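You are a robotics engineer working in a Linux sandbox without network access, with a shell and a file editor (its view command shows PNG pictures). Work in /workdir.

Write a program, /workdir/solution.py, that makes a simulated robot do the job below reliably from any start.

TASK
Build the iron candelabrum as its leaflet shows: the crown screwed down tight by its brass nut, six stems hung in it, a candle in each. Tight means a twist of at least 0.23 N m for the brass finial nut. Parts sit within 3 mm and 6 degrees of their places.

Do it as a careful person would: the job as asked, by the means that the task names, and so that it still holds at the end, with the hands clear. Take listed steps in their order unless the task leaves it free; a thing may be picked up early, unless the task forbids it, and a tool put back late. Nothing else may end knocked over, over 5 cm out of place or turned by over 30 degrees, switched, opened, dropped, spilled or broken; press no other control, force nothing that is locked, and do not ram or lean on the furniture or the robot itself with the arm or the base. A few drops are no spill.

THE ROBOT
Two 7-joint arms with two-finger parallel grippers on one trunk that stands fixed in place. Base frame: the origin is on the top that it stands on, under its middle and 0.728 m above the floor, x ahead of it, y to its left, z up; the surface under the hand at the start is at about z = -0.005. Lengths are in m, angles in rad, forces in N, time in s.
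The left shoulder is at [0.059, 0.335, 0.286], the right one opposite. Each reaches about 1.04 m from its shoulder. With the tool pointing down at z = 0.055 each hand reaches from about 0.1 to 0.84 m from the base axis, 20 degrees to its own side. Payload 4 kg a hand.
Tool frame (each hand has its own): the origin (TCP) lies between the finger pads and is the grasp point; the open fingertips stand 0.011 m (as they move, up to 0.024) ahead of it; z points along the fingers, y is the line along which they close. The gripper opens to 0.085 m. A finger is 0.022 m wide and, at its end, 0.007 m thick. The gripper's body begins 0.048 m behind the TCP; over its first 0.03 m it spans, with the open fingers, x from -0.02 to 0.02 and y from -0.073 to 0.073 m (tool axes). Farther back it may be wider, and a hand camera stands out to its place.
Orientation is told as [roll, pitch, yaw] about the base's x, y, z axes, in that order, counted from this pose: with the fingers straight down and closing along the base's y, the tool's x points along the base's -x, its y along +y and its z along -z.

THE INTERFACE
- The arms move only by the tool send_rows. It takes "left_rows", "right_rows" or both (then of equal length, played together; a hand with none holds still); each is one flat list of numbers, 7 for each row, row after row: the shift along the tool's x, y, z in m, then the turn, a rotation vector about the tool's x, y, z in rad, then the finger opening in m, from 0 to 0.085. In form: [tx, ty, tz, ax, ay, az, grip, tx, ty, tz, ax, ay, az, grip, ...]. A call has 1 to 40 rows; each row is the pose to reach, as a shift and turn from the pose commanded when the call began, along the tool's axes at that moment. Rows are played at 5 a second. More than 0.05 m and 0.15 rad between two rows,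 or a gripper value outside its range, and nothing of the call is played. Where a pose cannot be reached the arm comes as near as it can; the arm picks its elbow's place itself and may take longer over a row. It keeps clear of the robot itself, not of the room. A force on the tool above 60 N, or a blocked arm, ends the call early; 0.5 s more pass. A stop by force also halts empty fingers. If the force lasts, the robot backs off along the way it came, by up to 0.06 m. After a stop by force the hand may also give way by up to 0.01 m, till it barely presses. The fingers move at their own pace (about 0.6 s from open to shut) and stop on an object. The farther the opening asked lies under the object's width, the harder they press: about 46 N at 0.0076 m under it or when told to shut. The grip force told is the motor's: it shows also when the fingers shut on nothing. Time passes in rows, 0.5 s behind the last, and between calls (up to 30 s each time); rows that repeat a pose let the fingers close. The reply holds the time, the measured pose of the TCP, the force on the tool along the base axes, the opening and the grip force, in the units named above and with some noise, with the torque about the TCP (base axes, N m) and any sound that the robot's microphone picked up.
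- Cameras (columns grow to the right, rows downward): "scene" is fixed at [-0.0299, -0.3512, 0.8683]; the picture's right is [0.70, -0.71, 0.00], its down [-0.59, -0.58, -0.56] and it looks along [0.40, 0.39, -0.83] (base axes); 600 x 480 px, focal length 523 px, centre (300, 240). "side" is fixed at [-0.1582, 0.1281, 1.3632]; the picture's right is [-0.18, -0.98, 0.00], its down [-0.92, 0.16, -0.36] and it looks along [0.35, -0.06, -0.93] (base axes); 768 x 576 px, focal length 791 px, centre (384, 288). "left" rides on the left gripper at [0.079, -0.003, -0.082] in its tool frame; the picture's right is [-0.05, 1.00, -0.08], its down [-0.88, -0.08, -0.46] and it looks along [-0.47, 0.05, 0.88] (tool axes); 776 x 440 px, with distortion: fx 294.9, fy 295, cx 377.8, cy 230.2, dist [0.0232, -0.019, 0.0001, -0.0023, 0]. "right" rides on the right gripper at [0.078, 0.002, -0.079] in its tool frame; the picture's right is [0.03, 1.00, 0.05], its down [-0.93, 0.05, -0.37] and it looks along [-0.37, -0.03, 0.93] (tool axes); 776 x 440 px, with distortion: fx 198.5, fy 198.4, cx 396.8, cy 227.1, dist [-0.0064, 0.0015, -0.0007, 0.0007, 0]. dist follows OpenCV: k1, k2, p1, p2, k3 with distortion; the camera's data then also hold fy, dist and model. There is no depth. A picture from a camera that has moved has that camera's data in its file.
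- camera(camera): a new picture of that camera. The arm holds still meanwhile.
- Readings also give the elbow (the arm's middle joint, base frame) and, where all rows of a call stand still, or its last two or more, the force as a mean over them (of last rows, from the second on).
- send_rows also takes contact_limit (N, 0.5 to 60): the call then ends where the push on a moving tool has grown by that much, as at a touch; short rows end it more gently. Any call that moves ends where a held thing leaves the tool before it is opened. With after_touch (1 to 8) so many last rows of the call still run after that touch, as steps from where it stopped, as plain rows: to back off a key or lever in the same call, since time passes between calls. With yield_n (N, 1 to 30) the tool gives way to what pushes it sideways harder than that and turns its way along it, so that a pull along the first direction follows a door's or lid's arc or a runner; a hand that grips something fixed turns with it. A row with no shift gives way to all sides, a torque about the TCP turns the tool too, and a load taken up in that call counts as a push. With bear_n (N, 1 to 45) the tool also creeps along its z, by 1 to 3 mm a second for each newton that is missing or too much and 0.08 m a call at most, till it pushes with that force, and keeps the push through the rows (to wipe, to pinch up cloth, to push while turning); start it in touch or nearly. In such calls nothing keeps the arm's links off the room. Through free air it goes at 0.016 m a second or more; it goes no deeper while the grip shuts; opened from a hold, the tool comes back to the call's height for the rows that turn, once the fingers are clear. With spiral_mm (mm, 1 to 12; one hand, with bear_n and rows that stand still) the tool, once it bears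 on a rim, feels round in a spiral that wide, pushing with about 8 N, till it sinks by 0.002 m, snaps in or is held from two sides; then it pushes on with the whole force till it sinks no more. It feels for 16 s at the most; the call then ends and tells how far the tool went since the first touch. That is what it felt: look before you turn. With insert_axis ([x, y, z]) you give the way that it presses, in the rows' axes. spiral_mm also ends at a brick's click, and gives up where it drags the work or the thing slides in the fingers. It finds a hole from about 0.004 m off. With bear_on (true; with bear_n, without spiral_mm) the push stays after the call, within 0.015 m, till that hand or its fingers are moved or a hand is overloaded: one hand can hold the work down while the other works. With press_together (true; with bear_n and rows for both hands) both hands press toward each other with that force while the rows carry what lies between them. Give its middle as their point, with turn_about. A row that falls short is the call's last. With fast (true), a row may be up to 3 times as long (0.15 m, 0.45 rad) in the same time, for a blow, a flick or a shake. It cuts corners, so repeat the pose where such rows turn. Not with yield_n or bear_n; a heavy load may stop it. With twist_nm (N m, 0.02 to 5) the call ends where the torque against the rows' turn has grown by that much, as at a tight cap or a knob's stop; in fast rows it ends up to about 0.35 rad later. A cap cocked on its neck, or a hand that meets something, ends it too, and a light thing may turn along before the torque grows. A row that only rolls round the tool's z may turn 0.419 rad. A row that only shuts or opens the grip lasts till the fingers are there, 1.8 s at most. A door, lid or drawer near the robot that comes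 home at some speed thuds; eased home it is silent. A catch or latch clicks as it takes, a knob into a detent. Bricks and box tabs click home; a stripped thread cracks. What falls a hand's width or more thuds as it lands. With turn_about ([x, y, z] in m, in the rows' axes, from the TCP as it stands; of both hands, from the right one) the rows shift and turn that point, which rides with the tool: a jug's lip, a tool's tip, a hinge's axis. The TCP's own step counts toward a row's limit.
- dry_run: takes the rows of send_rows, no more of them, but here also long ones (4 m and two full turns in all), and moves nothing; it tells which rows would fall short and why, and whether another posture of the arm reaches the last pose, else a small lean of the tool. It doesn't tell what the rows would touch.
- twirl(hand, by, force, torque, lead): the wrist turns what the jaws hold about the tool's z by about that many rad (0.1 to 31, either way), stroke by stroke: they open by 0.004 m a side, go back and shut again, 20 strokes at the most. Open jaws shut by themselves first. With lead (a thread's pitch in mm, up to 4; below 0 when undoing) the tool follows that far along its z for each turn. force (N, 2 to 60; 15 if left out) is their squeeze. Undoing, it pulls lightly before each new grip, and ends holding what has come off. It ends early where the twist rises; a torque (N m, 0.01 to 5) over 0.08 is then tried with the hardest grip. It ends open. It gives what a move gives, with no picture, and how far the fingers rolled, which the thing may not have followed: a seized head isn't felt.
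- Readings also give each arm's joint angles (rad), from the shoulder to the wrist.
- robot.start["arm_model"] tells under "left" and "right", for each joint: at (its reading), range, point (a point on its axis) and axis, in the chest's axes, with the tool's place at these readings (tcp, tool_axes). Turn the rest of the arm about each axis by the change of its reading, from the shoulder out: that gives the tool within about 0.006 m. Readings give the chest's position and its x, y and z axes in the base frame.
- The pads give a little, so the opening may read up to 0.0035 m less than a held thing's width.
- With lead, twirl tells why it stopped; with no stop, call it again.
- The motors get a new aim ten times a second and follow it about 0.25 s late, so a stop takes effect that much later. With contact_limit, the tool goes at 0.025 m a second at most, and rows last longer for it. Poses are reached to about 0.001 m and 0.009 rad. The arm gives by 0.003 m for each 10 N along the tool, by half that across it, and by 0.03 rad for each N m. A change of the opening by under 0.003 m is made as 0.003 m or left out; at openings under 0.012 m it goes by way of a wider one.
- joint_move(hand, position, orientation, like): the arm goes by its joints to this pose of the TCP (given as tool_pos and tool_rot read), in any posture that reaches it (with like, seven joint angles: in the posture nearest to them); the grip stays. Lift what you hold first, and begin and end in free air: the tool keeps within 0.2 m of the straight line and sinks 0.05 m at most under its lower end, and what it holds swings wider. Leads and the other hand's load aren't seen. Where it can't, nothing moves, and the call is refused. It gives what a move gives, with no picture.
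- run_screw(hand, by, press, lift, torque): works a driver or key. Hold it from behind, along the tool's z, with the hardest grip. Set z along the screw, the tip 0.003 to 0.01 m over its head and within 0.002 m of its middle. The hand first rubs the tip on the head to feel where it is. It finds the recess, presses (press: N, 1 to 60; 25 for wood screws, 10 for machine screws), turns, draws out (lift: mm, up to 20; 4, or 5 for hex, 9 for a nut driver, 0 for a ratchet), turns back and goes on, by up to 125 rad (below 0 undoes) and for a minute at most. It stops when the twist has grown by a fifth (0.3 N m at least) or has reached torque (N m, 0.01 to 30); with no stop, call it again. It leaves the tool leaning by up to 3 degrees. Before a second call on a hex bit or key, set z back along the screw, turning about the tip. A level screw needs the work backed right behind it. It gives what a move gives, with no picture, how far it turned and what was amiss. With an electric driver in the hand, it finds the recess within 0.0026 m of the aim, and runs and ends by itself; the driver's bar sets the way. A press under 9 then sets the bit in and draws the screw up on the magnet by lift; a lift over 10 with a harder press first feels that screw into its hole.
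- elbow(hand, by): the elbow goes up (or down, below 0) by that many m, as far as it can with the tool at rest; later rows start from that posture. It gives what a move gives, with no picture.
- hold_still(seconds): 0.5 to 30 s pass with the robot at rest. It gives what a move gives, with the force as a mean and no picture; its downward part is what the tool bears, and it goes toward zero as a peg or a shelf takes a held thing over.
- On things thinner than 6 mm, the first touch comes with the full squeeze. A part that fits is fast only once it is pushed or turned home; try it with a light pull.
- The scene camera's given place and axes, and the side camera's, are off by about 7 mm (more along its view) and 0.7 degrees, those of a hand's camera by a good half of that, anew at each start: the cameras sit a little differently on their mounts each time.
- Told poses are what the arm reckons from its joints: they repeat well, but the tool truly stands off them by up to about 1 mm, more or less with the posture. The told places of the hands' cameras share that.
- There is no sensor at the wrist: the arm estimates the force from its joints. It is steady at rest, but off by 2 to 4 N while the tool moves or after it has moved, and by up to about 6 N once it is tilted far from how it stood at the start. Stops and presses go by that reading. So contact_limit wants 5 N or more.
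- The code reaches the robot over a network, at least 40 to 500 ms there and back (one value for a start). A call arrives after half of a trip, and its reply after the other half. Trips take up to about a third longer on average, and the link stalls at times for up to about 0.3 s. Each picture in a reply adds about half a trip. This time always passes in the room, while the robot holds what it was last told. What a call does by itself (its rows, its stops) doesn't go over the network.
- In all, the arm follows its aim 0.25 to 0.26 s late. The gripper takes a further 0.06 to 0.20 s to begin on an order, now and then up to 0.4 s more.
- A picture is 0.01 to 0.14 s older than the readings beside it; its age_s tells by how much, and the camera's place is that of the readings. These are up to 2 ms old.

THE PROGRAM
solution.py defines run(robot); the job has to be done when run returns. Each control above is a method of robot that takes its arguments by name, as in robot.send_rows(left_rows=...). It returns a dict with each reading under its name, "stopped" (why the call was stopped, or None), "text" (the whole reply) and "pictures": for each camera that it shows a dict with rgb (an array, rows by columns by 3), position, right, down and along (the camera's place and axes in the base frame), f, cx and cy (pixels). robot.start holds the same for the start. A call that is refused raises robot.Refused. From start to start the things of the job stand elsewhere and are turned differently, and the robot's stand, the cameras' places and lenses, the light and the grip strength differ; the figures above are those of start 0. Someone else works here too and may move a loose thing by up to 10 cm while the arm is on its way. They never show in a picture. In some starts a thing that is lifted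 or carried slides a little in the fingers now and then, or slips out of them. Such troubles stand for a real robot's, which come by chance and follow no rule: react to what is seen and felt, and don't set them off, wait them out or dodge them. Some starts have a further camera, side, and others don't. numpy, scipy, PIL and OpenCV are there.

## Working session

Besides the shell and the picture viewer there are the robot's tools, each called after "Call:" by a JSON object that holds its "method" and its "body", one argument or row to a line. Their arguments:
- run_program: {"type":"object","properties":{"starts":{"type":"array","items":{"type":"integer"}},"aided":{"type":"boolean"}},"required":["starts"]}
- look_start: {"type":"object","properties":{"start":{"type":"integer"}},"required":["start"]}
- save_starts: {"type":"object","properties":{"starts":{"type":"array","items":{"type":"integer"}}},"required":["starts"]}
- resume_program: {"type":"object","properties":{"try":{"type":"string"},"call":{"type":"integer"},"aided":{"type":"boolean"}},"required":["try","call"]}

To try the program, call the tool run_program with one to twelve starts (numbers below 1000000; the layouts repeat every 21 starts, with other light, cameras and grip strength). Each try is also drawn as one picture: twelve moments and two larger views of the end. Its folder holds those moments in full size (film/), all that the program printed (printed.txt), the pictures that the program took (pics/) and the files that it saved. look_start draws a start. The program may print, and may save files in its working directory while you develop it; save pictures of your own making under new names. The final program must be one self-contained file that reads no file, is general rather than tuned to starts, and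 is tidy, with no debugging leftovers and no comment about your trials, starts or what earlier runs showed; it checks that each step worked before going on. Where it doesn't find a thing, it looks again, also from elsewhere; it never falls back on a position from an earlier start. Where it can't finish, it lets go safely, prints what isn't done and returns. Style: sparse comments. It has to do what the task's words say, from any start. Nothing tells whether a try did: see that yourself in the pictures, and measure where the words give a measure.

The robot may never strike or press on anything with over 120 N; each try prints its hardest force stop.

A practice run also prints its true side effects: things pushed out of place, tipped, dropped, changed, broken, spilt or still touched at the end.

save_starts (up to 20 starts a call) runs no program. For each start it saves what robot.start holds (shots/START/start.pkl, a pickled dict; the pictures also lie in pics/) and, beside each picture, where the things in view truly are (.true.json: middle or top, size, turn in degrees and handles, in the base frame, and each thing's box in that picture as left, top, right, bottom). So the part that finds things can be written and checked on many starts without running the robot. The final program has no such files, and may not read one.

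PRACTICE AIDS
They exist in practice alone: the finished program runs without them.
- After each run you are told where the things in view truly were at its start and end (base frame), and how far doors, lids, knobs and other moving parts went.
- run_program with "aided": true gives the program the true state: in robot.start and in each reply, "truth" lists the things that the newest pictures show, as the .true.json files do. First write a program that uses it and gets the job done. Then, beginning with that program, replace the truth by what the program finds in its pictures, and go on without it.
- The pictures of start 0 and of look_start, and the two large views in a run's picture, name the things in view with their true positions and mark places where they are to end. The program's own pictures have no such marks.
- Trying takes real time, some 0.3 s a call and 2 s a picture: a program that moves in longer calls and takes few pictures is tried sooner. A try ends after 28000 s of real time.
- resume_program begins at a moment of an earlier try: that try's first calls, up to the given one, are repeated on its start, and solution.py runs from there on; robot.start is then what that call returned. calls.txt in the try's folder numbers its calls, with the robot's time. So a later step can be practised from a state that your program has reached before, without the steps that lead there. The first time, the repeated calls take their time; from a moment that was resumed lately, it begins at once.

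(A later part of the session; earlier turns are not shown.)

Call:
{"method": "run_program", "body": {
  "starts": [1048,1049,1050,1051,1052,1053,1054,1055,1056,1057,1058,1059]
}}

```text
start 1048: the program ran to its end; ended at 1316 s after 543 calls; force stops 0; side effects: none; picture: runs/053_start1048/film.png
truly, at the start (base frame, m): candelabrum foot middle [0.34, 0.012, 0.064], turned 45.0 degrees; iron crown ring middle [0.262, 0.334, 0.005], turned -14.0 degrees; iron candle stem middle [0.356, -0.153, 0.009], turned 145.0 degrees; thin dinner candle middle [0.292, -0.118, 0.043], turned -90.0 degrees; iron candle stem middle [0.422, -0.228, 0.062], turned -90.0 degrees; thin dinner candle middle [0.292, -0.166, 0.043], turned -90.0 degrees; iron candle stem middle [0.422, -0.297, 0.062], turned -90.0 degrees; thin dinner candle middle [0.292, -0.214, 0.043], turned -90.0 degrees; iron candle stem middle [0.491, -0.159, 0.062], turned -90.0 degrees; thin dinner candle middle [0.293, -0.262, 0.043], turned -90.0 degrees; iron candle stem middle [0.491, -0.227, 0.062], turned -90.0 degrees; thin dinner candle middle [0.293, -0.309, 0.043], turned -90.0 degrees; iron candle stem middle [0.548, -0.285, 0.009], turned 155.0 degrees; thin dinner candle middle [0.293, -0.357, 0.043], turned -90.0 degrees; brass finial nut middle [0.33, 0.181, 0.007], turned -27.0 degrees; candelabrum leaflet middle [0.571, 0.203, 0.123], turned -93.0 degrees
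truly, at the end (base frame, m): candelabrum foot middle [0.34, 0.012, 0.064], turned 43.0 degrees; iron crown ring middle [0.341, 0.012, 0.125], turned -2.0 degrees; iron candle stem middle [0.289, 0.109, 0.105], turned -171.0 degrees; thin dinner candle middle [0.283, -0.082, 0.183], turned -77.0 degrees; iron candle stem middle [0.282, -0.082, 0.105], turned -62.0 degrees; thin dinner candle middle [0.392, -0.086, 0.183], turned -77.0 degrees; iron candle stem middle [0.231, 0.016, 0.105], turned -92.0 degrees; thin dinner candle middle [0.451, 0.008, 0.183], turned -62.0 degrees; iron candle stem middle [0.45, 0.008, 0.105], turned -77.0 degrees; thin dinner candle middle [0.231, 0.016, 0.183], turned -92.0 degrees; iron candle stem middle [0.4, 0.105, 0.105], turned -47.0 degrees; thin dinner candle middle [0.4, 0.105, 0.183], turned -47.0 degrees; iron candle stem middle [0.392, -0.085, 0.105], turned 10.0 degrees; thin dinner candle middle [0.29, 0.109, 0.183], turned -2.0 degrees; brass finial nut middle [0.34, 0.012, 0.145], turned 147.0 degrees; opened merlot bottle middle [0.117, 0.542, 0.146], turned -37.0 degrees
The candelabrum is built.

start 1049: the program ran to its end; ended at 1146 s after 504 calls; force stops 0; side effects: none; picture: runs/053_start1049/film.png
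truly, at the start (base frame, m): candelabrum foot middle [0.259, 0.065, 0.075], turned 158.0 degrees; iron crown ring middle [0.31, 0.393, 0.013], turned -67.0 degrees; iron candle stem middle [0.338, -0.12, 0.072], turned -89.0 degrees; thin dinner candle middle [0.199, -0.08, 0.052], turned -89.0 degrees; iron candle stem middle [0.339, -0.192, 0.072], turned -89.0 degrees; thin dinner candle middle [0.2, -0.13, 0.052], turned -89.0 degrees; iron candle stem middle [0.341, -0.264, 0.072], turned -89.0 degrees; thin dinner candle middle [0.201, -0.18, 0.052], turned -89.0 degrees; iron candle stem middle [0.465, -0.149, 0.017], turned 165.0 degrees; thin dinner candle middle [0.202, -0.23, 0.052], turned -89.0 degrees; iron candle stem middle [0.412, -0.191, 0.072], turned -89.0 degrees; thin dinner candle middle [0.203, -0.28, 0.052], turned -89.0 degrees; iron candle stem middle [0.552, -0.284, 0.017], turned -66.0 degrees; thin dinner candle middle [0.204, -0.33, 0.052], turned -89.0 degrees; brass finial nut middle [0.042, 0.139, 0.015], turned -149.0 degrees; candelabrum leaflet middle [0.569, 0.162, 0.131], turned -89.0 degrees
truly, at the end (base frame, m): candelabrum foot middle [0.259, 0.065, 0.075], turned 158.0 degrees; iron crown ring middle [0.259, 0.065, 0.138], turned -10.0 degrees; iron candle stem middle [0.185, -0.024, 0.117], turned -70.0 degrees; thin dinner candle middle [0.185, -0.024, 0.199], turned -100.0 degrees; iron candle stem middle [0.373, 0.045, 0.117], turned -115.0 degrees; thin dinner candle middle [0.299, -0.044, 0.199], turned -70.0 degrees; iron candle stem middle [0.298, -0.043, 0.117], turned -25.0 degrees; thin dinner candle middle [0.373, 0.044, 0.199], turned -55.0 degrees; iron candle stem middle [0.145, 0.084, 0.117],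 turned 74.0 degrees; thin dinner candle middle [0.334, 0.152, 0.199], turned -40.0 degrees; iron candle stem middle [0.22, 0.174, 0.117], turned 5.0 degrees; thin dinner candle middle [0.145, 0.084, 0.199], turned -145.0 degrees; iron candle stem middle [0.333, 0.153, 0.117], turned -136.0 degrees; thin dinner candle middle [0.221, 0.174, 0.199], turned -130.0 degrees; brass finial nut middle [0.259, 0.065, 0.159], turned -164.0 degrees; turned oak post middle [-0.005, -0.577, 0.093], turned -89.0 degrees
The candelabrum is built.

start 1050: the program ran to its end; ended at 1122 s after 481 calls; force stops 0; side effects: none; picture: runs/053_start1050/film.png
truly, at the start (base frame, m): candelabrum foot middle [0.391, 0.029, 0.072], turned 40.0 degrees; iron crown ring middle [0.287, 0.37, 0.009], turned -87.0 degrees; iron candle stem middle [0.425, -0.147, 0.069], turned -84.0 degrees; thin dinner candle middle [0.292, -0.118, 0.049], turned -84.0 degrees; iron candle stem middle [0.433, -0.22, 0.069], turned -84.0 degrees; thin dinner candle middle [0.298, -0.168, 0.049], turned -84.0 degrees; iron candle stem middle [0.44, -0.293, 0.069], turned -84.0 degrees; thin dinner candle middle [0.303, -0.219, 0.049], turned -84.0 degrees; iron candle stem middle [0.498, -0.14, 0.069], turned -84.0 degrees; thin dinner candle middle [0.308, -0.269, 0.049], turned -84.0 degrees; iron candle stem middle [0.505, -0.213, 0.069], turned -84.0 degrees; thin dinner candle middle [0.313, -0.32, 0.049], turned -84.0 degrees; iron candle stem middle [0.602, -0.311, 0.013], turned 178.0 degrees; thin dinner candle middle [0.319, -0.37, 0.049], turned -84.0 degrees; brass finial nut middle [0.141, 0.202, 0.011], turned 137.0 degrees; candelabrum leaflet middle [0.616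, 0.168, 0.14], turned -85.0 degrees
truly, at the end (base frame, m): candelabrum foot middle [0.391, 0.029, 0.072], turned 40.0 degrees; iron crown ring middle [0.391, 0.03, 0.136], turned -60.0 degrees; iron candle stem middle [0.509, 0.03, 0.115], turned -51.0 degrees; thin dinner candle middle [0.332, -0.072, 0.198], turned -104.0 degrees; iron candle stem middle [0.275, 0.029, 0.115], turned -75.0 degrees; thin dinner candle middle [0.451, -0.071, 0.198], turned -60.0 degrees; iron candle stem middle [0.333, 0.131, 0.115], turned 15.0 degrees; thin dinner candle middle [0.509, 0.03, 0.198], turned -46.0 degrees; iron candle stem middle [0.45, 0.131, 0.115], turned -19.0 degrees; thin dinner candle middle [0.275, 0.029, 0.198], turned -75.0 degrees; iron candle stem middle [0.333, -0.072, 0.115], turned -30.0 degrees; thin dinner candle middle [0.45, 0.13, 0.198], turned -30.0 degrees; iron candle stem middle [0.45, -0.071, 0.115], turned 17.0 degrees; thin dinner candle middle [0.333, 0.131, 0.198], turned 4.0 degrees; brass finial nut middle [0.391, 0.029, 0.157], turned 47.0 degrees; turned oak post middle [0.122, -0.633, 0.066], turned -84.0 degrees
the nut is not where it should be
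The candelabrum is built.

start 1051: the program ran to its end; ended at 1280 s after 487 calls; force stops 0; side effects: none; picture: runs/053_start1051/film.png
truly, at the start (base frame, m): candelabrum foot middle [0.194, -0.205, 0.065], turned 105.0 degrees; iron crown ring middle [0.222, 0.076, 0.01], turned -109.0 degrees; iron candle stem middle [0.407, -0.431, 0.063], turned -89.0 degrees; thin dinner candle middle [0.287, -0.395, 0.045], turned -89.0 degrees; iron candle stem middle [0.409, -0.496, 0.063], turned -89.0 degrees; thin dinner candle middle [0.288, -0.44, 0.045], turned -89.0 degrees; iron candle stem middle [0.41, -0.561, 0.063], turned -89.0 degrees; thin dinner candle middle [0.289, -0.486, 0.045], turned -89.0 degrees; iron candle stem middle [0.484, -0.39, 0.063], turned -155.0 degrees; thin dinner candle middle [0.29, -0.531, 0.045], turned -89.0 degrees; iron candle stem middle [0.474, -0.495, 0.063], turned -89.0 degrees; thin dinner candle middle [0.291, -0.576, 0.045], turned -89.0 degrees; iron candle stem middle [0.554, -0.589, 0.014], turned 38.0 degrees; thin dinner candle middle [0.291, -0.621, 0.045], turned -89.0 degrees; brass finial nut middle [0.389, -0.246, 0.012], turned 175.0 degrees; candelabrum leaflet middle [0.535, -0.143, 0.132], turned -88.0 degrees
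truly, at the end (base frame, m): candelabrum foot middle [0.195, -0.206, 0.065], turned 104.0 degrees; iron crown ring middle [0.195, -0.206, 0.123], turned -91.0 degrees; iron candle stem middle [0.284, -0.259, 0.104], turned -46.0 degrees; thin dinner candle middle [0.284, -0.259, 0.178], turned -106.0 degrees; iron candle stem middle [0.105, -0.152, 0.104], turned -35.0 degrees; thin dinner candle middle [0.194, -0.31, 0.178], turned -106.0 degrees; iron candle stem middle [0.105, -0.256, 0.104], turned -121.0 degrees; thin dinner candle middle [0.286, -0.154, 0.178], turned -15.0 degrees; iron candle stem middle [0.286, -0.154, 0.104], turned -110.0 degrees; thin dinner candle middle [0.196, -0.101, 0.178], turned 14.0 degrees; iron candle stem middle [0.196, -0.101, 0.104], turned -1.0 degrees; thin dinner candle middle [0.105, -0.151, 0.178], turned 39.0 degrees; iron candle stem middle [0.194, -0.31, 0.104], turned -157.0 degrees; thin dinner candle middle [0.105, -0.256, 0.178], turned -16.0 degrees; brass finial nut middle [0.195, -0.206, 0.142], turned -172.0 degrees; framed grape picture middle [0.131, -0.623, 0.074], turned -165.0 degrees
The candelabrum is built.

start 1052: the program ran to its end; ended at 1261 s after 548 calls; force stops 0; side effects: none; picture: runs/053_start1052/film.png
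truly, at the start (base frame, m): candelabrum foot middle [0.292, -0.224, 0.063], turned 144.0 degrees; iron crown ring middle [0.245, 0.088, 0.007], turned -22.0 degrees; iron candle stem middle [0.377, -0.36, 0.06], turned -86.0 degrees; thin dinner candle middle [0.26, -0.329, 0.043], turned -86.0 degrees; iron candle stem middle [0.381, -0.426, 0.06], turned -86.0 degrees; thin dinner candle middle [0.263, -0.374, 0.043], turned -86.0 degrees; iron candle stem middle [0.386, -0.491, 0.06], turned -86.0 degrees; thin dinner candle middle [0.266, -0.42, 0.043], turned -86.0 degrees; iron candle stem middle [0.442, -0.356, 0.06], turned -86.0 degrees; thin dinner candle middle [0.269, -0.465, 0.043], turned -86.0 degrees; iron candle stem middle [0.447, -0.422, 0.06], turned -86.0 degrees; thin dinner candle middle [0.272, -0.511, 0.043], turned -86.0 degrees; iron candle stem middle [0.451, -0.487, 0.06], turned -86.0 degrees; thin dinner candle middle [0.275, -0.556, 0.043], turned -86.0 degrees; brass finial nut middle [0.233, -0.049, 0.009], turned -10.0 degrees; candelabrum leaflet middle [0.494, -0.08, 0.114], turned -86.0 degrees
truly, at the end (base frame, m): candelabrum foot middle [0.315, -0.19, 0.063], turned 144.0 degrees; iron crown ring middle [0.315, -0.191, 0.121], turned 30.0 degrees; iron candle stem middle [0.406, -0.243, 0.101], turned -75.0 degrees; thin dinner candle middle [0.224, -0.244, 0.176], turned -76.0 degrees; iron candle stem middle [0.315, -0.086, 0.101], turned -10.0 degrees; thin dinner candle middle [0.406, -0.244, 0.176], turned -60.0 degrees; iron candle stem middle [0.225, -0.138, 0.101], turned 15.0 degrees; thin dinner candle middle [0.315, -0.296, 0.176], turned -106.0 degrees; iron candle stem middle [0.406, -0.139, 0.101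], turned -30.0 degrees; thin dinner candle middle [0.407, -0.139, 0.176], turned -75.0 degrees; iron candle stem middle [0.315, -0.296, 0.101], turned -45.0 degrees; thin dinner candle middle [0.316, -0.086, 0.177], turned -44.0 degrees; iron candle stem middle [0.224, -0.243, 0.101], turned -121.0 degrees; thin dinner candle middle [0.225, -0.138, 0.176], turned -75.0 degrees; brass finial nut middle [0.315, -0.19, 0.14], turned 130.0 degrees; oak stave middle [0.203, 0.52, 0.088], turned -86.0 degrees
The candelabrum is built.

start 1053: the simulator could not run this start; take another

start 1054: the program ran to its end; ended at 1345 s after 513 calls; force stops 0; side effects: none; picture: runs/053_start1054/film.png
truly, at the start (base frame, m): candelabrum foot middle [0.37, 0.158, 0.072], turned -106.0 degrees; iron crown ring middle [0.328, 0.492, 0.01], turned 42.0 degrees; iron candle stem middle [0.423, -0.01, 0.069], turned -84.0 degrees; thin dinner candle middle [0.275, 0.019, 0.049], turned -84.0 degrees; iron candle stem middle [0.43, -0.081, 0.069], turned -84.0 degrees; thin dinner candle middle [0.28, -0.031, 0.049], turned -84.0 degrees; iron candle stem middle [0.41, -0.198, 0.069], turned 126.0 degrees; thin dinner candle middle [0.286, -0.081, 0.049], turned -84.0 degrees; iron candle stem middle [0.605, -0.013, 0.014], turned -121.0 degrees; thin dinner candle middle [0.291, -0.131, 0.049], turned -84.0 degrees; iron candle stem middle [0.502, -0.074, 0.069], turned -84.0 degrees; thin dinner candle middle [0.296, -0.181, 0.049], turned -84.0 degrees; iron candle stem middle [0.596, -0.142, 0.014], turned 136.0 degrees; thin dinner candle middle [0.301, -0.231, 0.049], turned -84.0 degrees; brass finial nut middle [0.129, 0.242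, 0.012], turned 100.0 degrees; candelabrum leaflet middle [0.647, 0.276, 0.124], turned -84.0 degrees
truly, at the end (base frame, m): candelabrum foot middle [0.37, 0.158, 0.072], turned -106.0 degrees; iron crown ring middle [0.37, 0.158, 0.135], turned 40.0 degrees; iron candle stem middle [0.459, 0.232, 0.114], turned -35.0 degrees; thin dinner candle middle [0.282, 0.083, 0.196], turned -81.0 degrees; iron candle stem middle [0.263, 0.198, 0.114], turned -80.0 degrees; thin dinner candle middle [0.39, 0.044, 0.196], turned -65.0 degrees; iron candle stem middle [0.478, 0.118, 0.114], turned 106.0 degrees; thin dinner candle middle [0.479, 0.118, 0.196], turned -50.0 degrees; iron candle stem middle [0.351, 0.272, 0.114], turned 16.0 degrees; thin dinner candle middle [0.459, 0.232, 0.196], turned -35.0 degrees; iron candle stem middle [0.282, 0.084, 0.114], turned -65.0 degrees; thin dinner candle middle [0.352, 0.271, 0.196], turned -5.0 degrees; iron candle stem middle [0.39, 0.044, 0.114], turned -178.0 degrees; thin dinner candle middle [0.263, 0.198, 0.196], turned -80.0 degrees; brass finial nut middle [0.37, 0.158, 0.156], turned 132.0 degrees; carafe middle [0.011, 0.63, 0.126], turned 169.0 degrees
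the stem is not where it should be
The candelabrum is built.

start 1055: the program ran to its end; ended at 1265 s after 502 calls; force stops 0; side effects: none; picture: runs/053_start1055/film.png
truly, at the start (base frame, m): candelabrum foot middle [0.293, 0.069, 0.066], turned 47.0 degrees; iron crown ring middle [0.352, 0.404, 0.011], turned -106.0 degrees; iron candle stem middle [0.397, -0.126, 0.064], turned -93.0 degrees; thin dinner candle middle [0.277, -0.08, 0.046], turned -93.0 degrees; iron candle stem middle [0.393, -0.19, 0.064], turned -93.0 degrees; thin dinner candle middle [0.274, -0.125, 0.046], turned -93.0 degrees; iron candle stem middle [0.389, -0.255, 0.064], turned -93.0 degrees; thin dinner candle middle [0.271, -0.17, 0.046], turned -93.0 degrees; iron candle stem middle [0.518, -0.123, 0.015], turned 6.0 degrees; thin dinner candle middle [0.269, -0.215, 0.046], turned -93.0 degrees; iron candle stem middle [0.552, -0.193, 0.015], turned -150.0 degrees; thin dinner candle middle [0.266, -0.26, 0.046], turned -93.0 degrees; iron candle stem middle [0.529, -0.271, 0.015], turned -139.0 degrees; thin dinner candle middle [0.263, -0.304, 0.046], turned -93.0 degrees; brass finial nut middle [0.377, 0.205, 0.013], turned -73.0 degrees; candelabrum leaflet middle [0.612, 0.165, 0.124], turned -94.0 degrees
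truly, at the end (base frame, m): candelabrum foot middle [0.29, 0.068, 0.066], turned 35.0 degrees; iron crown ring middle [0.289, 0.068, 0.123], turned -122.0 degrees; iron candle stem middle [0.233, -0.019, 0.104], turned -77.0 degrees; thin dinner candle middle [0.233, -0.02, 0.178], turned -107.0 degrees; iron candle stem middle [0.392, 0.063, 0.104], turned -92.0 degrees; thin dinner candle middle [0.337, -0.024, 0.178], turned -78.0 degrees; iron candle stem middle [0.241, 0.159, 0.104], turned -78.0 degrees; thin dinner candle middle [0.392, 0.064, 0.178], turned -62.0 degrees; iron candle stem middle [0.337, -0.024, 0.104], turned 74.0 degrees; thin dinner candle middle [0.345, 0.154, 0.178], turned -17.0 degrees; iron candle stem middle [0.185, 0.072, 0.104], turned 53.0 degrees; thin dinner candle middle [0.185, 0.072, 0.178], turned -137.0 degrees; iron candle stem middle [0.345, 0.155, 0.104], turned 121.0 degrees; thin dinner candle middle [0.241, 0.159, 0.178], turned -77.0 degrees; brass finial nut middle [0.29, 0.068, 0.142], turned 118.0 degrees; opened syrah bottle middle [0.104, 0.555, 0.151], turned 137.0 degrees
The candelabrum is built.

start 1056: the program ran to its end; ended at 1053 s after 473 calls; force stops 0; side effects: none; picture: runs/053_start1056/film.png
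truly, at the start (base frame, m): candelabrum foot middle [0.382, -0.131, 0.063], turned -157.0 degrees; iron crown ring middle [0.232, 0.09, 0.006], turned -7.0 degrees; iron candle stem middle [0.404, -0.405, 0.06], turned -85.0 degrees; thin dinner candle middle [0.279, -0.377, 0.042], turned -85.0 degrees; iron candle stem middle [0.41, -0.471, 0.06], turned -85.0 degrees; thin dinner candle middle [0.283, -0.423, 0.042], turned -85.0 degrees; iron candle stem middle [0.416, -0.537, 0.06], turned -85.0 degrees; thin dinner candle middle [0.287, -0.468, 0.042], turned -85.0 degrees; iron candle stem middle [0.47, -0.399, 0.06], turned -85.0 degrees; thin dinner candle middle [0.291, -0.514, 0.042], turned -85.0 degrees; iron candle stem middle [0.522, -0.422, 0.01], turned 175.0 degrees; thin dinner candle middle [0.295, -0.56, 0.042], turned -85.0 degrees; iron candle stem middle [0.516, -0.561, 0.06], turned -33.0 degrees; thin dinner candle middle [0.299, -0.605, 0.042], turned -85.0 degrees; brass finial nut middle [0.211, -0.078, 0.008], turned -114.0 degrees; candelabrum leaflet middle [0.578, -0.08, 0.117], turned -83.0 degrees
truly, at the end (base frame, m): candelabrum foot middle [0.382, -0.131, 0.063], turned -157.0 degrees; iron crown ring middle [0.383, -0.131, 0.121], turned -10.0 degrees; iron candle stem middle [0.279, -0.112, 0.101], turned -25.0 degrees; thin dinner candle middle [0.418, -0.231, 0.177], turned -55.0 degrees; iron candle stem middle [0.315, -0.211, 0.101], turned -85.0 degrees; thin dinner candle middle [0.487, -0.15, 0.177], turned -55.0 degrees; iron candle stem middle [0.347, -0.031, 0.101], turned -10.0 degrees; thin dinner candle middle [0.315, -0.211, 0.177], turned -85.0 degrees; iron candle stem middle [0.451, -0.05, 0.101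], turned -55.0 degrees; thin dinner candle middle [0.279, -0.112, 0.177], turned 5.0 degrees; iron candle stem middle [0.418, -0.23, 0.101], turned -169.0 degrees; thin dinner candle middle [0.452, -0.05, 0.177], turned -11.0 degrees; iron candle stem middle [0.487, -0.149, 0.101], turned 17.0 degrees; thin dinner candle middle [0.348, -0.03, 0.177], turned 5.0 degrees; brass finial nut middle [0.382, -0.131, 0.14], turned 33.0 degrees; oak stave middle [0.156, 0.458, 0.086], turned -85.0 degrees
The candelabrum is built.

start 1057: the program ran to its end; ended at 1199 s after 529 calls; force stops 0; side effects: none; picture: runs/053_start1057/film.png
truly, at the start (base frame, m): candelabrum foot middle [0.223, 0.016, 0.064], turned 53.0 degrees; iron crown ring middle [0.266, 0.275, 0.007], turned 177.0 degrees; iron candle stem middle [0.274, -0.198, 0.062], turned -96.0 degrees; thin dinner candle middle [0.158, -0.146, 0.043], turned -96.0 degrees; iron candle stem middle [0.267, -0.265, 0.062], turned -96.0 degrees; thin dinner candle middle [0.154, -0.193, 0.043], turned -96.0 degrees; iron candle stem middle [0.26, -0.333, 0.062], turned -96.0 degrees; thin dinner candle middle [0.149, -0.24, 0.043], turned -96.0 degrees; iron candle stem middle [0.341, -0.205, 0.062], turned -96.0 degrees; thin dinner candle middle [0.144, -0.286, 0.043], turned -96.0 degrees; iron candle stem middle [0.431, -0.266, 0.011], turned -148.0 degrees; thin dinner candle middle [0.139, -0.333, 0.043], turned -96.0 degrees; iron candle stem middle [0.328, -0.339, 0.062], turned -96.0 degrees; thin dinner candle middle [0.135, -0.379, 0.043], turned -96.0 degrees; brass finial nut middle [0.075, 0.163, 0.009], turned -67.0 degrees; opened syrah bottle middle [0.405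, -0.449, 0.146], turned 14.0 degrees
truly, at the end (base frame, m): candelabrum foot middle [0.223, 0.016, 0.064], turned 53.0 degrees; iron crown ring middle [0.222, 0.015, 0.124], turned -160.0 degrees; iron candle stem middle [0.204, -0.09, 0.104], turned -84.0 degrees; thin dinner candle middle [0.204, -0.091, 0.181], turned -100.0 degrees; iron candle stem middle [0.121, -0.022, 0.104], turned -100.0 degrees; thin dinner candle middle [0.305, -0.054, 0.181], turned -70.0 degrees; iron candle stem middle [0.324, 0.053, 0.104], turned -159.0 degrees; thin dinner candle middle [0.121, -0.022, 0.181], turned -99.0 degrees; iron candle stem middle [0.304, -0.053, 0.104], turned -85.0 degrees; thin dinner candle middle [0.324, 0.053, 0.181], turned -115.0 degrees; iron candle stem middle [0.24, 0.122, 0.104], turned -55.0 degrees; thin dinner candle middle [0.14, 0.084, 0.181], turned -145.0 degrees; iron candle stem middle [0.14, 0.084, 0.104], turned -100.0 degrees; thin dinner candle middle [0.24, 0.122, 0.181], turned -84.0 degrees; brass finial nut middle [0.223, 0.016, 0.144], turned 53.0 degrees; carafe middle [0.131, 0.54, 0.114], turned 106.0 degrees
the nut is not where it should be
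The candelabrum is built.

start 1058: the program ran to its end; ended at 1141 s after 498 calls; force stops 0; side effects: none; picture: runs/053_start1058/film.png
truly, at the start (base frame, m): candelabrum foot middle [0.342, 0.053, 0.07], turned -135.0 degrees; iron crown ring middle [0.415, 0.354, 0.008], turned -84.0 degrees; iron candle stem middle [0.43, -0.167, 0.067], turned -93.0 degrees; thin dinner candle middle [0.297, -0.117, 0.047], turned -93.0 degrees; iron candle stem middle [0.426, -0.239, 0.067], turned -93.0 degrees; thin dinner candle middle [0.295, -0.167, 0.047], turned -93.0 degrees; iron candle stem middle [0.422, -0.311, 0.067], turned -93.0 degrees; thin dinner candle middle [0.292, -0.217, 0.047], turned -93.0 degrees; iron candle stem middle [0.502, -0.171, 0.067], turned -93.0 degrees; thin dinner candle middle [0.289, -0.267, 0.047], turned -93.0 degrees; iron candle stem middle [0.498, -0.243, 0.067], turned -93.0 degrees; thin dinner candle middle [0.286, -0.316, 0.047], turned -93.0 degrees; iron candle stem middle [0.494, -0.315, 0.067], turned -93.0 degrees; thin dinner candle middle [0.283, -0.366, 0.047], turned -93.0 degrees; brass finial nut middle [0.136, 0.25, 0.01], turned 78.0 degrees; small red wine bottle middle [0.245, -0.61, 0.074], turned 87.0 degrees
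truly, at the end (base frame, m): candelabrum foot middle [0.343, 0.055, 0.07], turned -152.0 degrees; iron crown ring middle [0.343, 0.055, 0.133], turned -106.0 degrees; iron candle stem middle [0.422, -0.028, 0.112], turned -73.0 degrees; thin dinner candle middle [0.31, -0.055, 0.194], turned -106.0 degrees; iron candle stem middle [0.232, 0.028, 0.112], turned -47.0 degrees; thin dinner candle middle [0.422, -0.028, 0.194], turned -76.0 degrees; iron candle stem middle [0.264, 0.139, 0.112], turned -61.0 degrees; thin dinner candle middle [0.455, 0.082, 0.194], turned -62.0 degrees; iron candle stem middle [0.31, -0.055, 0.112], turned -47.0 degrees; thin dinner candle middle [0.232, 0.028, 0.194], turned -46.0 degrees; iron candle stem middle [0.455, 0.082, 0.112], turned -62.0 degrees; thin dinner candle middle [0.376, 0.166, 0.194], turned -77.0 degrees; iron candle stem middle [0.375, 0.166, 0.112], turned -80.0 degrees; thin dinner candle middle [0.264, 0.139, 0.194], turned -111.0 degrees; brass finial nut middle [0.343, 0.055, 0.154], turned -82.0 degrees; turned oak post middle [0.033, -0.609, 0.115], turned -93.0 degrees
The candelabrum is built.

start 1059: the program ran to its end; ended at 1166 s after 512 calls; force stops 0; side effects: none; picture: runs/053_start1059/film.png
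truly, at the start (base frame, m): candelabrum foot middle [0.41, 0.077, 0.066], turned -79.0 degrees; iron crown ring middle [0.341, 0.403, 0.006], turned 67.0 degrees; iron candle stem middle [0.4, -0.115, 0.063], turned -96.0 degrees; thin dinner candle middle [0.273, -0.06, 0.044], turned -96.0 degrees; iron candle stem middle [0.393, -0.184, 0.063], turned -96.0 degrees; thin dinner candle middle [0.268, -0.109, 0.044], turned -96.0 degrees; iron candle stem middle [0.385, -0.254, 0.063], turned -96.0 degrees; thin dinner candle middle [0.263, -0.157, 0.044], turned -96.0 degrees; iron candle stem middle [0.469, -0.122, 0.063], turned -96.0 degrees; thin dinner candle middle [0.258, -0.206, 0.044], turned -96.0 degrees; iron candle stem middle [0.558, -0.157, 0.01], turned -68.0 degrees; thin dinner candle middle [0.253, -0.254, 0.044], turned -96.0 degrees; iron candle stem middle [0.538, -0.259, 0.01], turned -114.0 degrees; thin dinner candle middle [0.248, -0.302, 0.044], turned -96.0 degrees; brass finial nut middle [0.18, 0.159, 0.008], turned -1.0 degrees; candelabrum leaflet middle [0.65, 0.118, 0.131], turned -97.0 degrees
truly, at the end (base frame, m): candelabrum foot middle [0.41, 0.077, 0.066], turned -79.0 degrees; iron crown ring middle [0.41, 0.078, 0.128], turned 69.0 degrees; iron candle stem middle [0.481, -0.009, 0.107], turned -95.0 degrees; thin dinner candle middle [0.299, 0.059, 0.187], turned -83.0 degrees; iron candle stem middle [0.299, 0.059, 0.107], turned -49.0 degrees; thin dinner candle middle [0.371, -0.028, 0.187], turned -93.0 degrees; iron candle stem middle [0.339, 0.164, 0.107], turned -96.0 degrees; thin dinner candle middle [0.482, -0.01, 0.187], turned -81.0 degrees; iron candle stem middle [0.52, 0.096, 0.107], turned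 -48.0 degrees; thin dinner candle middle [0.521, 0.095, 0.187], turned -65.0 degrees; iron candle stem middle [0.45, 0.182, 0.107], turned -137.0 degrees; thin dinner candle middle [0.45, 0.181, 0.187], turned -51.0 degrees; iron candle stem middle [0.371, -0.028, 0.107], turned 23.0 degrees; thin dinner candle middle [0.339, 0.164, 0.187], turned -99.0 degrees; brass finial nut middle [0.41, 0.077, 0.148], turned -159.0 degrees; turned oak post middle [-0.006, -0.588, 0.064], turned -96.0 degrees
The candelabrum is built.
```

View /workdir/runs/053_start1058/film.png

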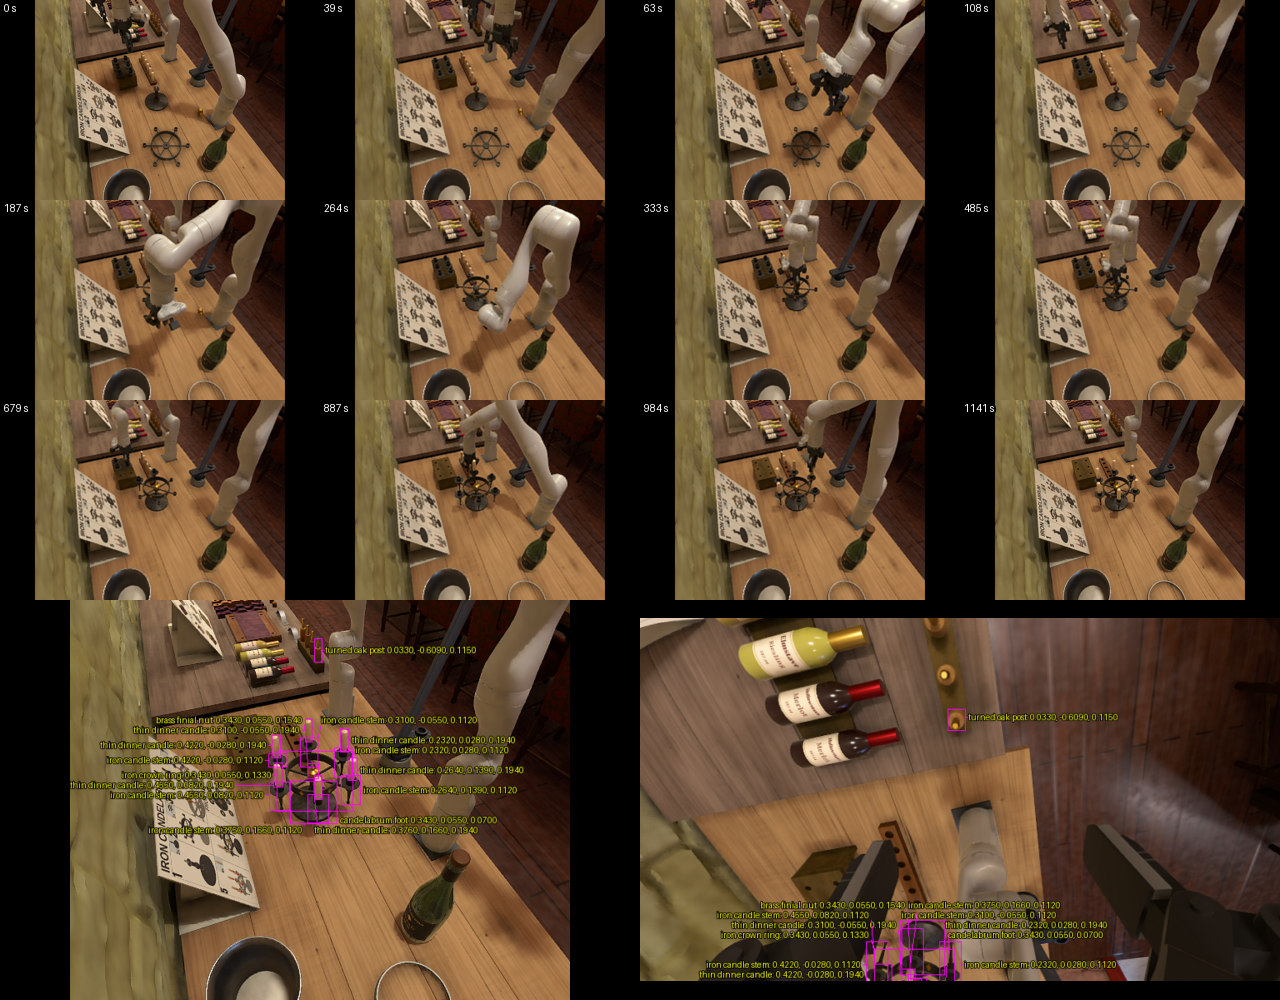

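```bash
cd /workdir && cmp solution.py runs/053_start1059/solution.py && echo "final file is the tested one"; cat runs/053_start*/printed.txt | sort | uniq -c
```

```text
final file is the tested one
     11 The candelabrum is built.
      2 the nut is not where it should be
      1 the stem is not where it should be
```

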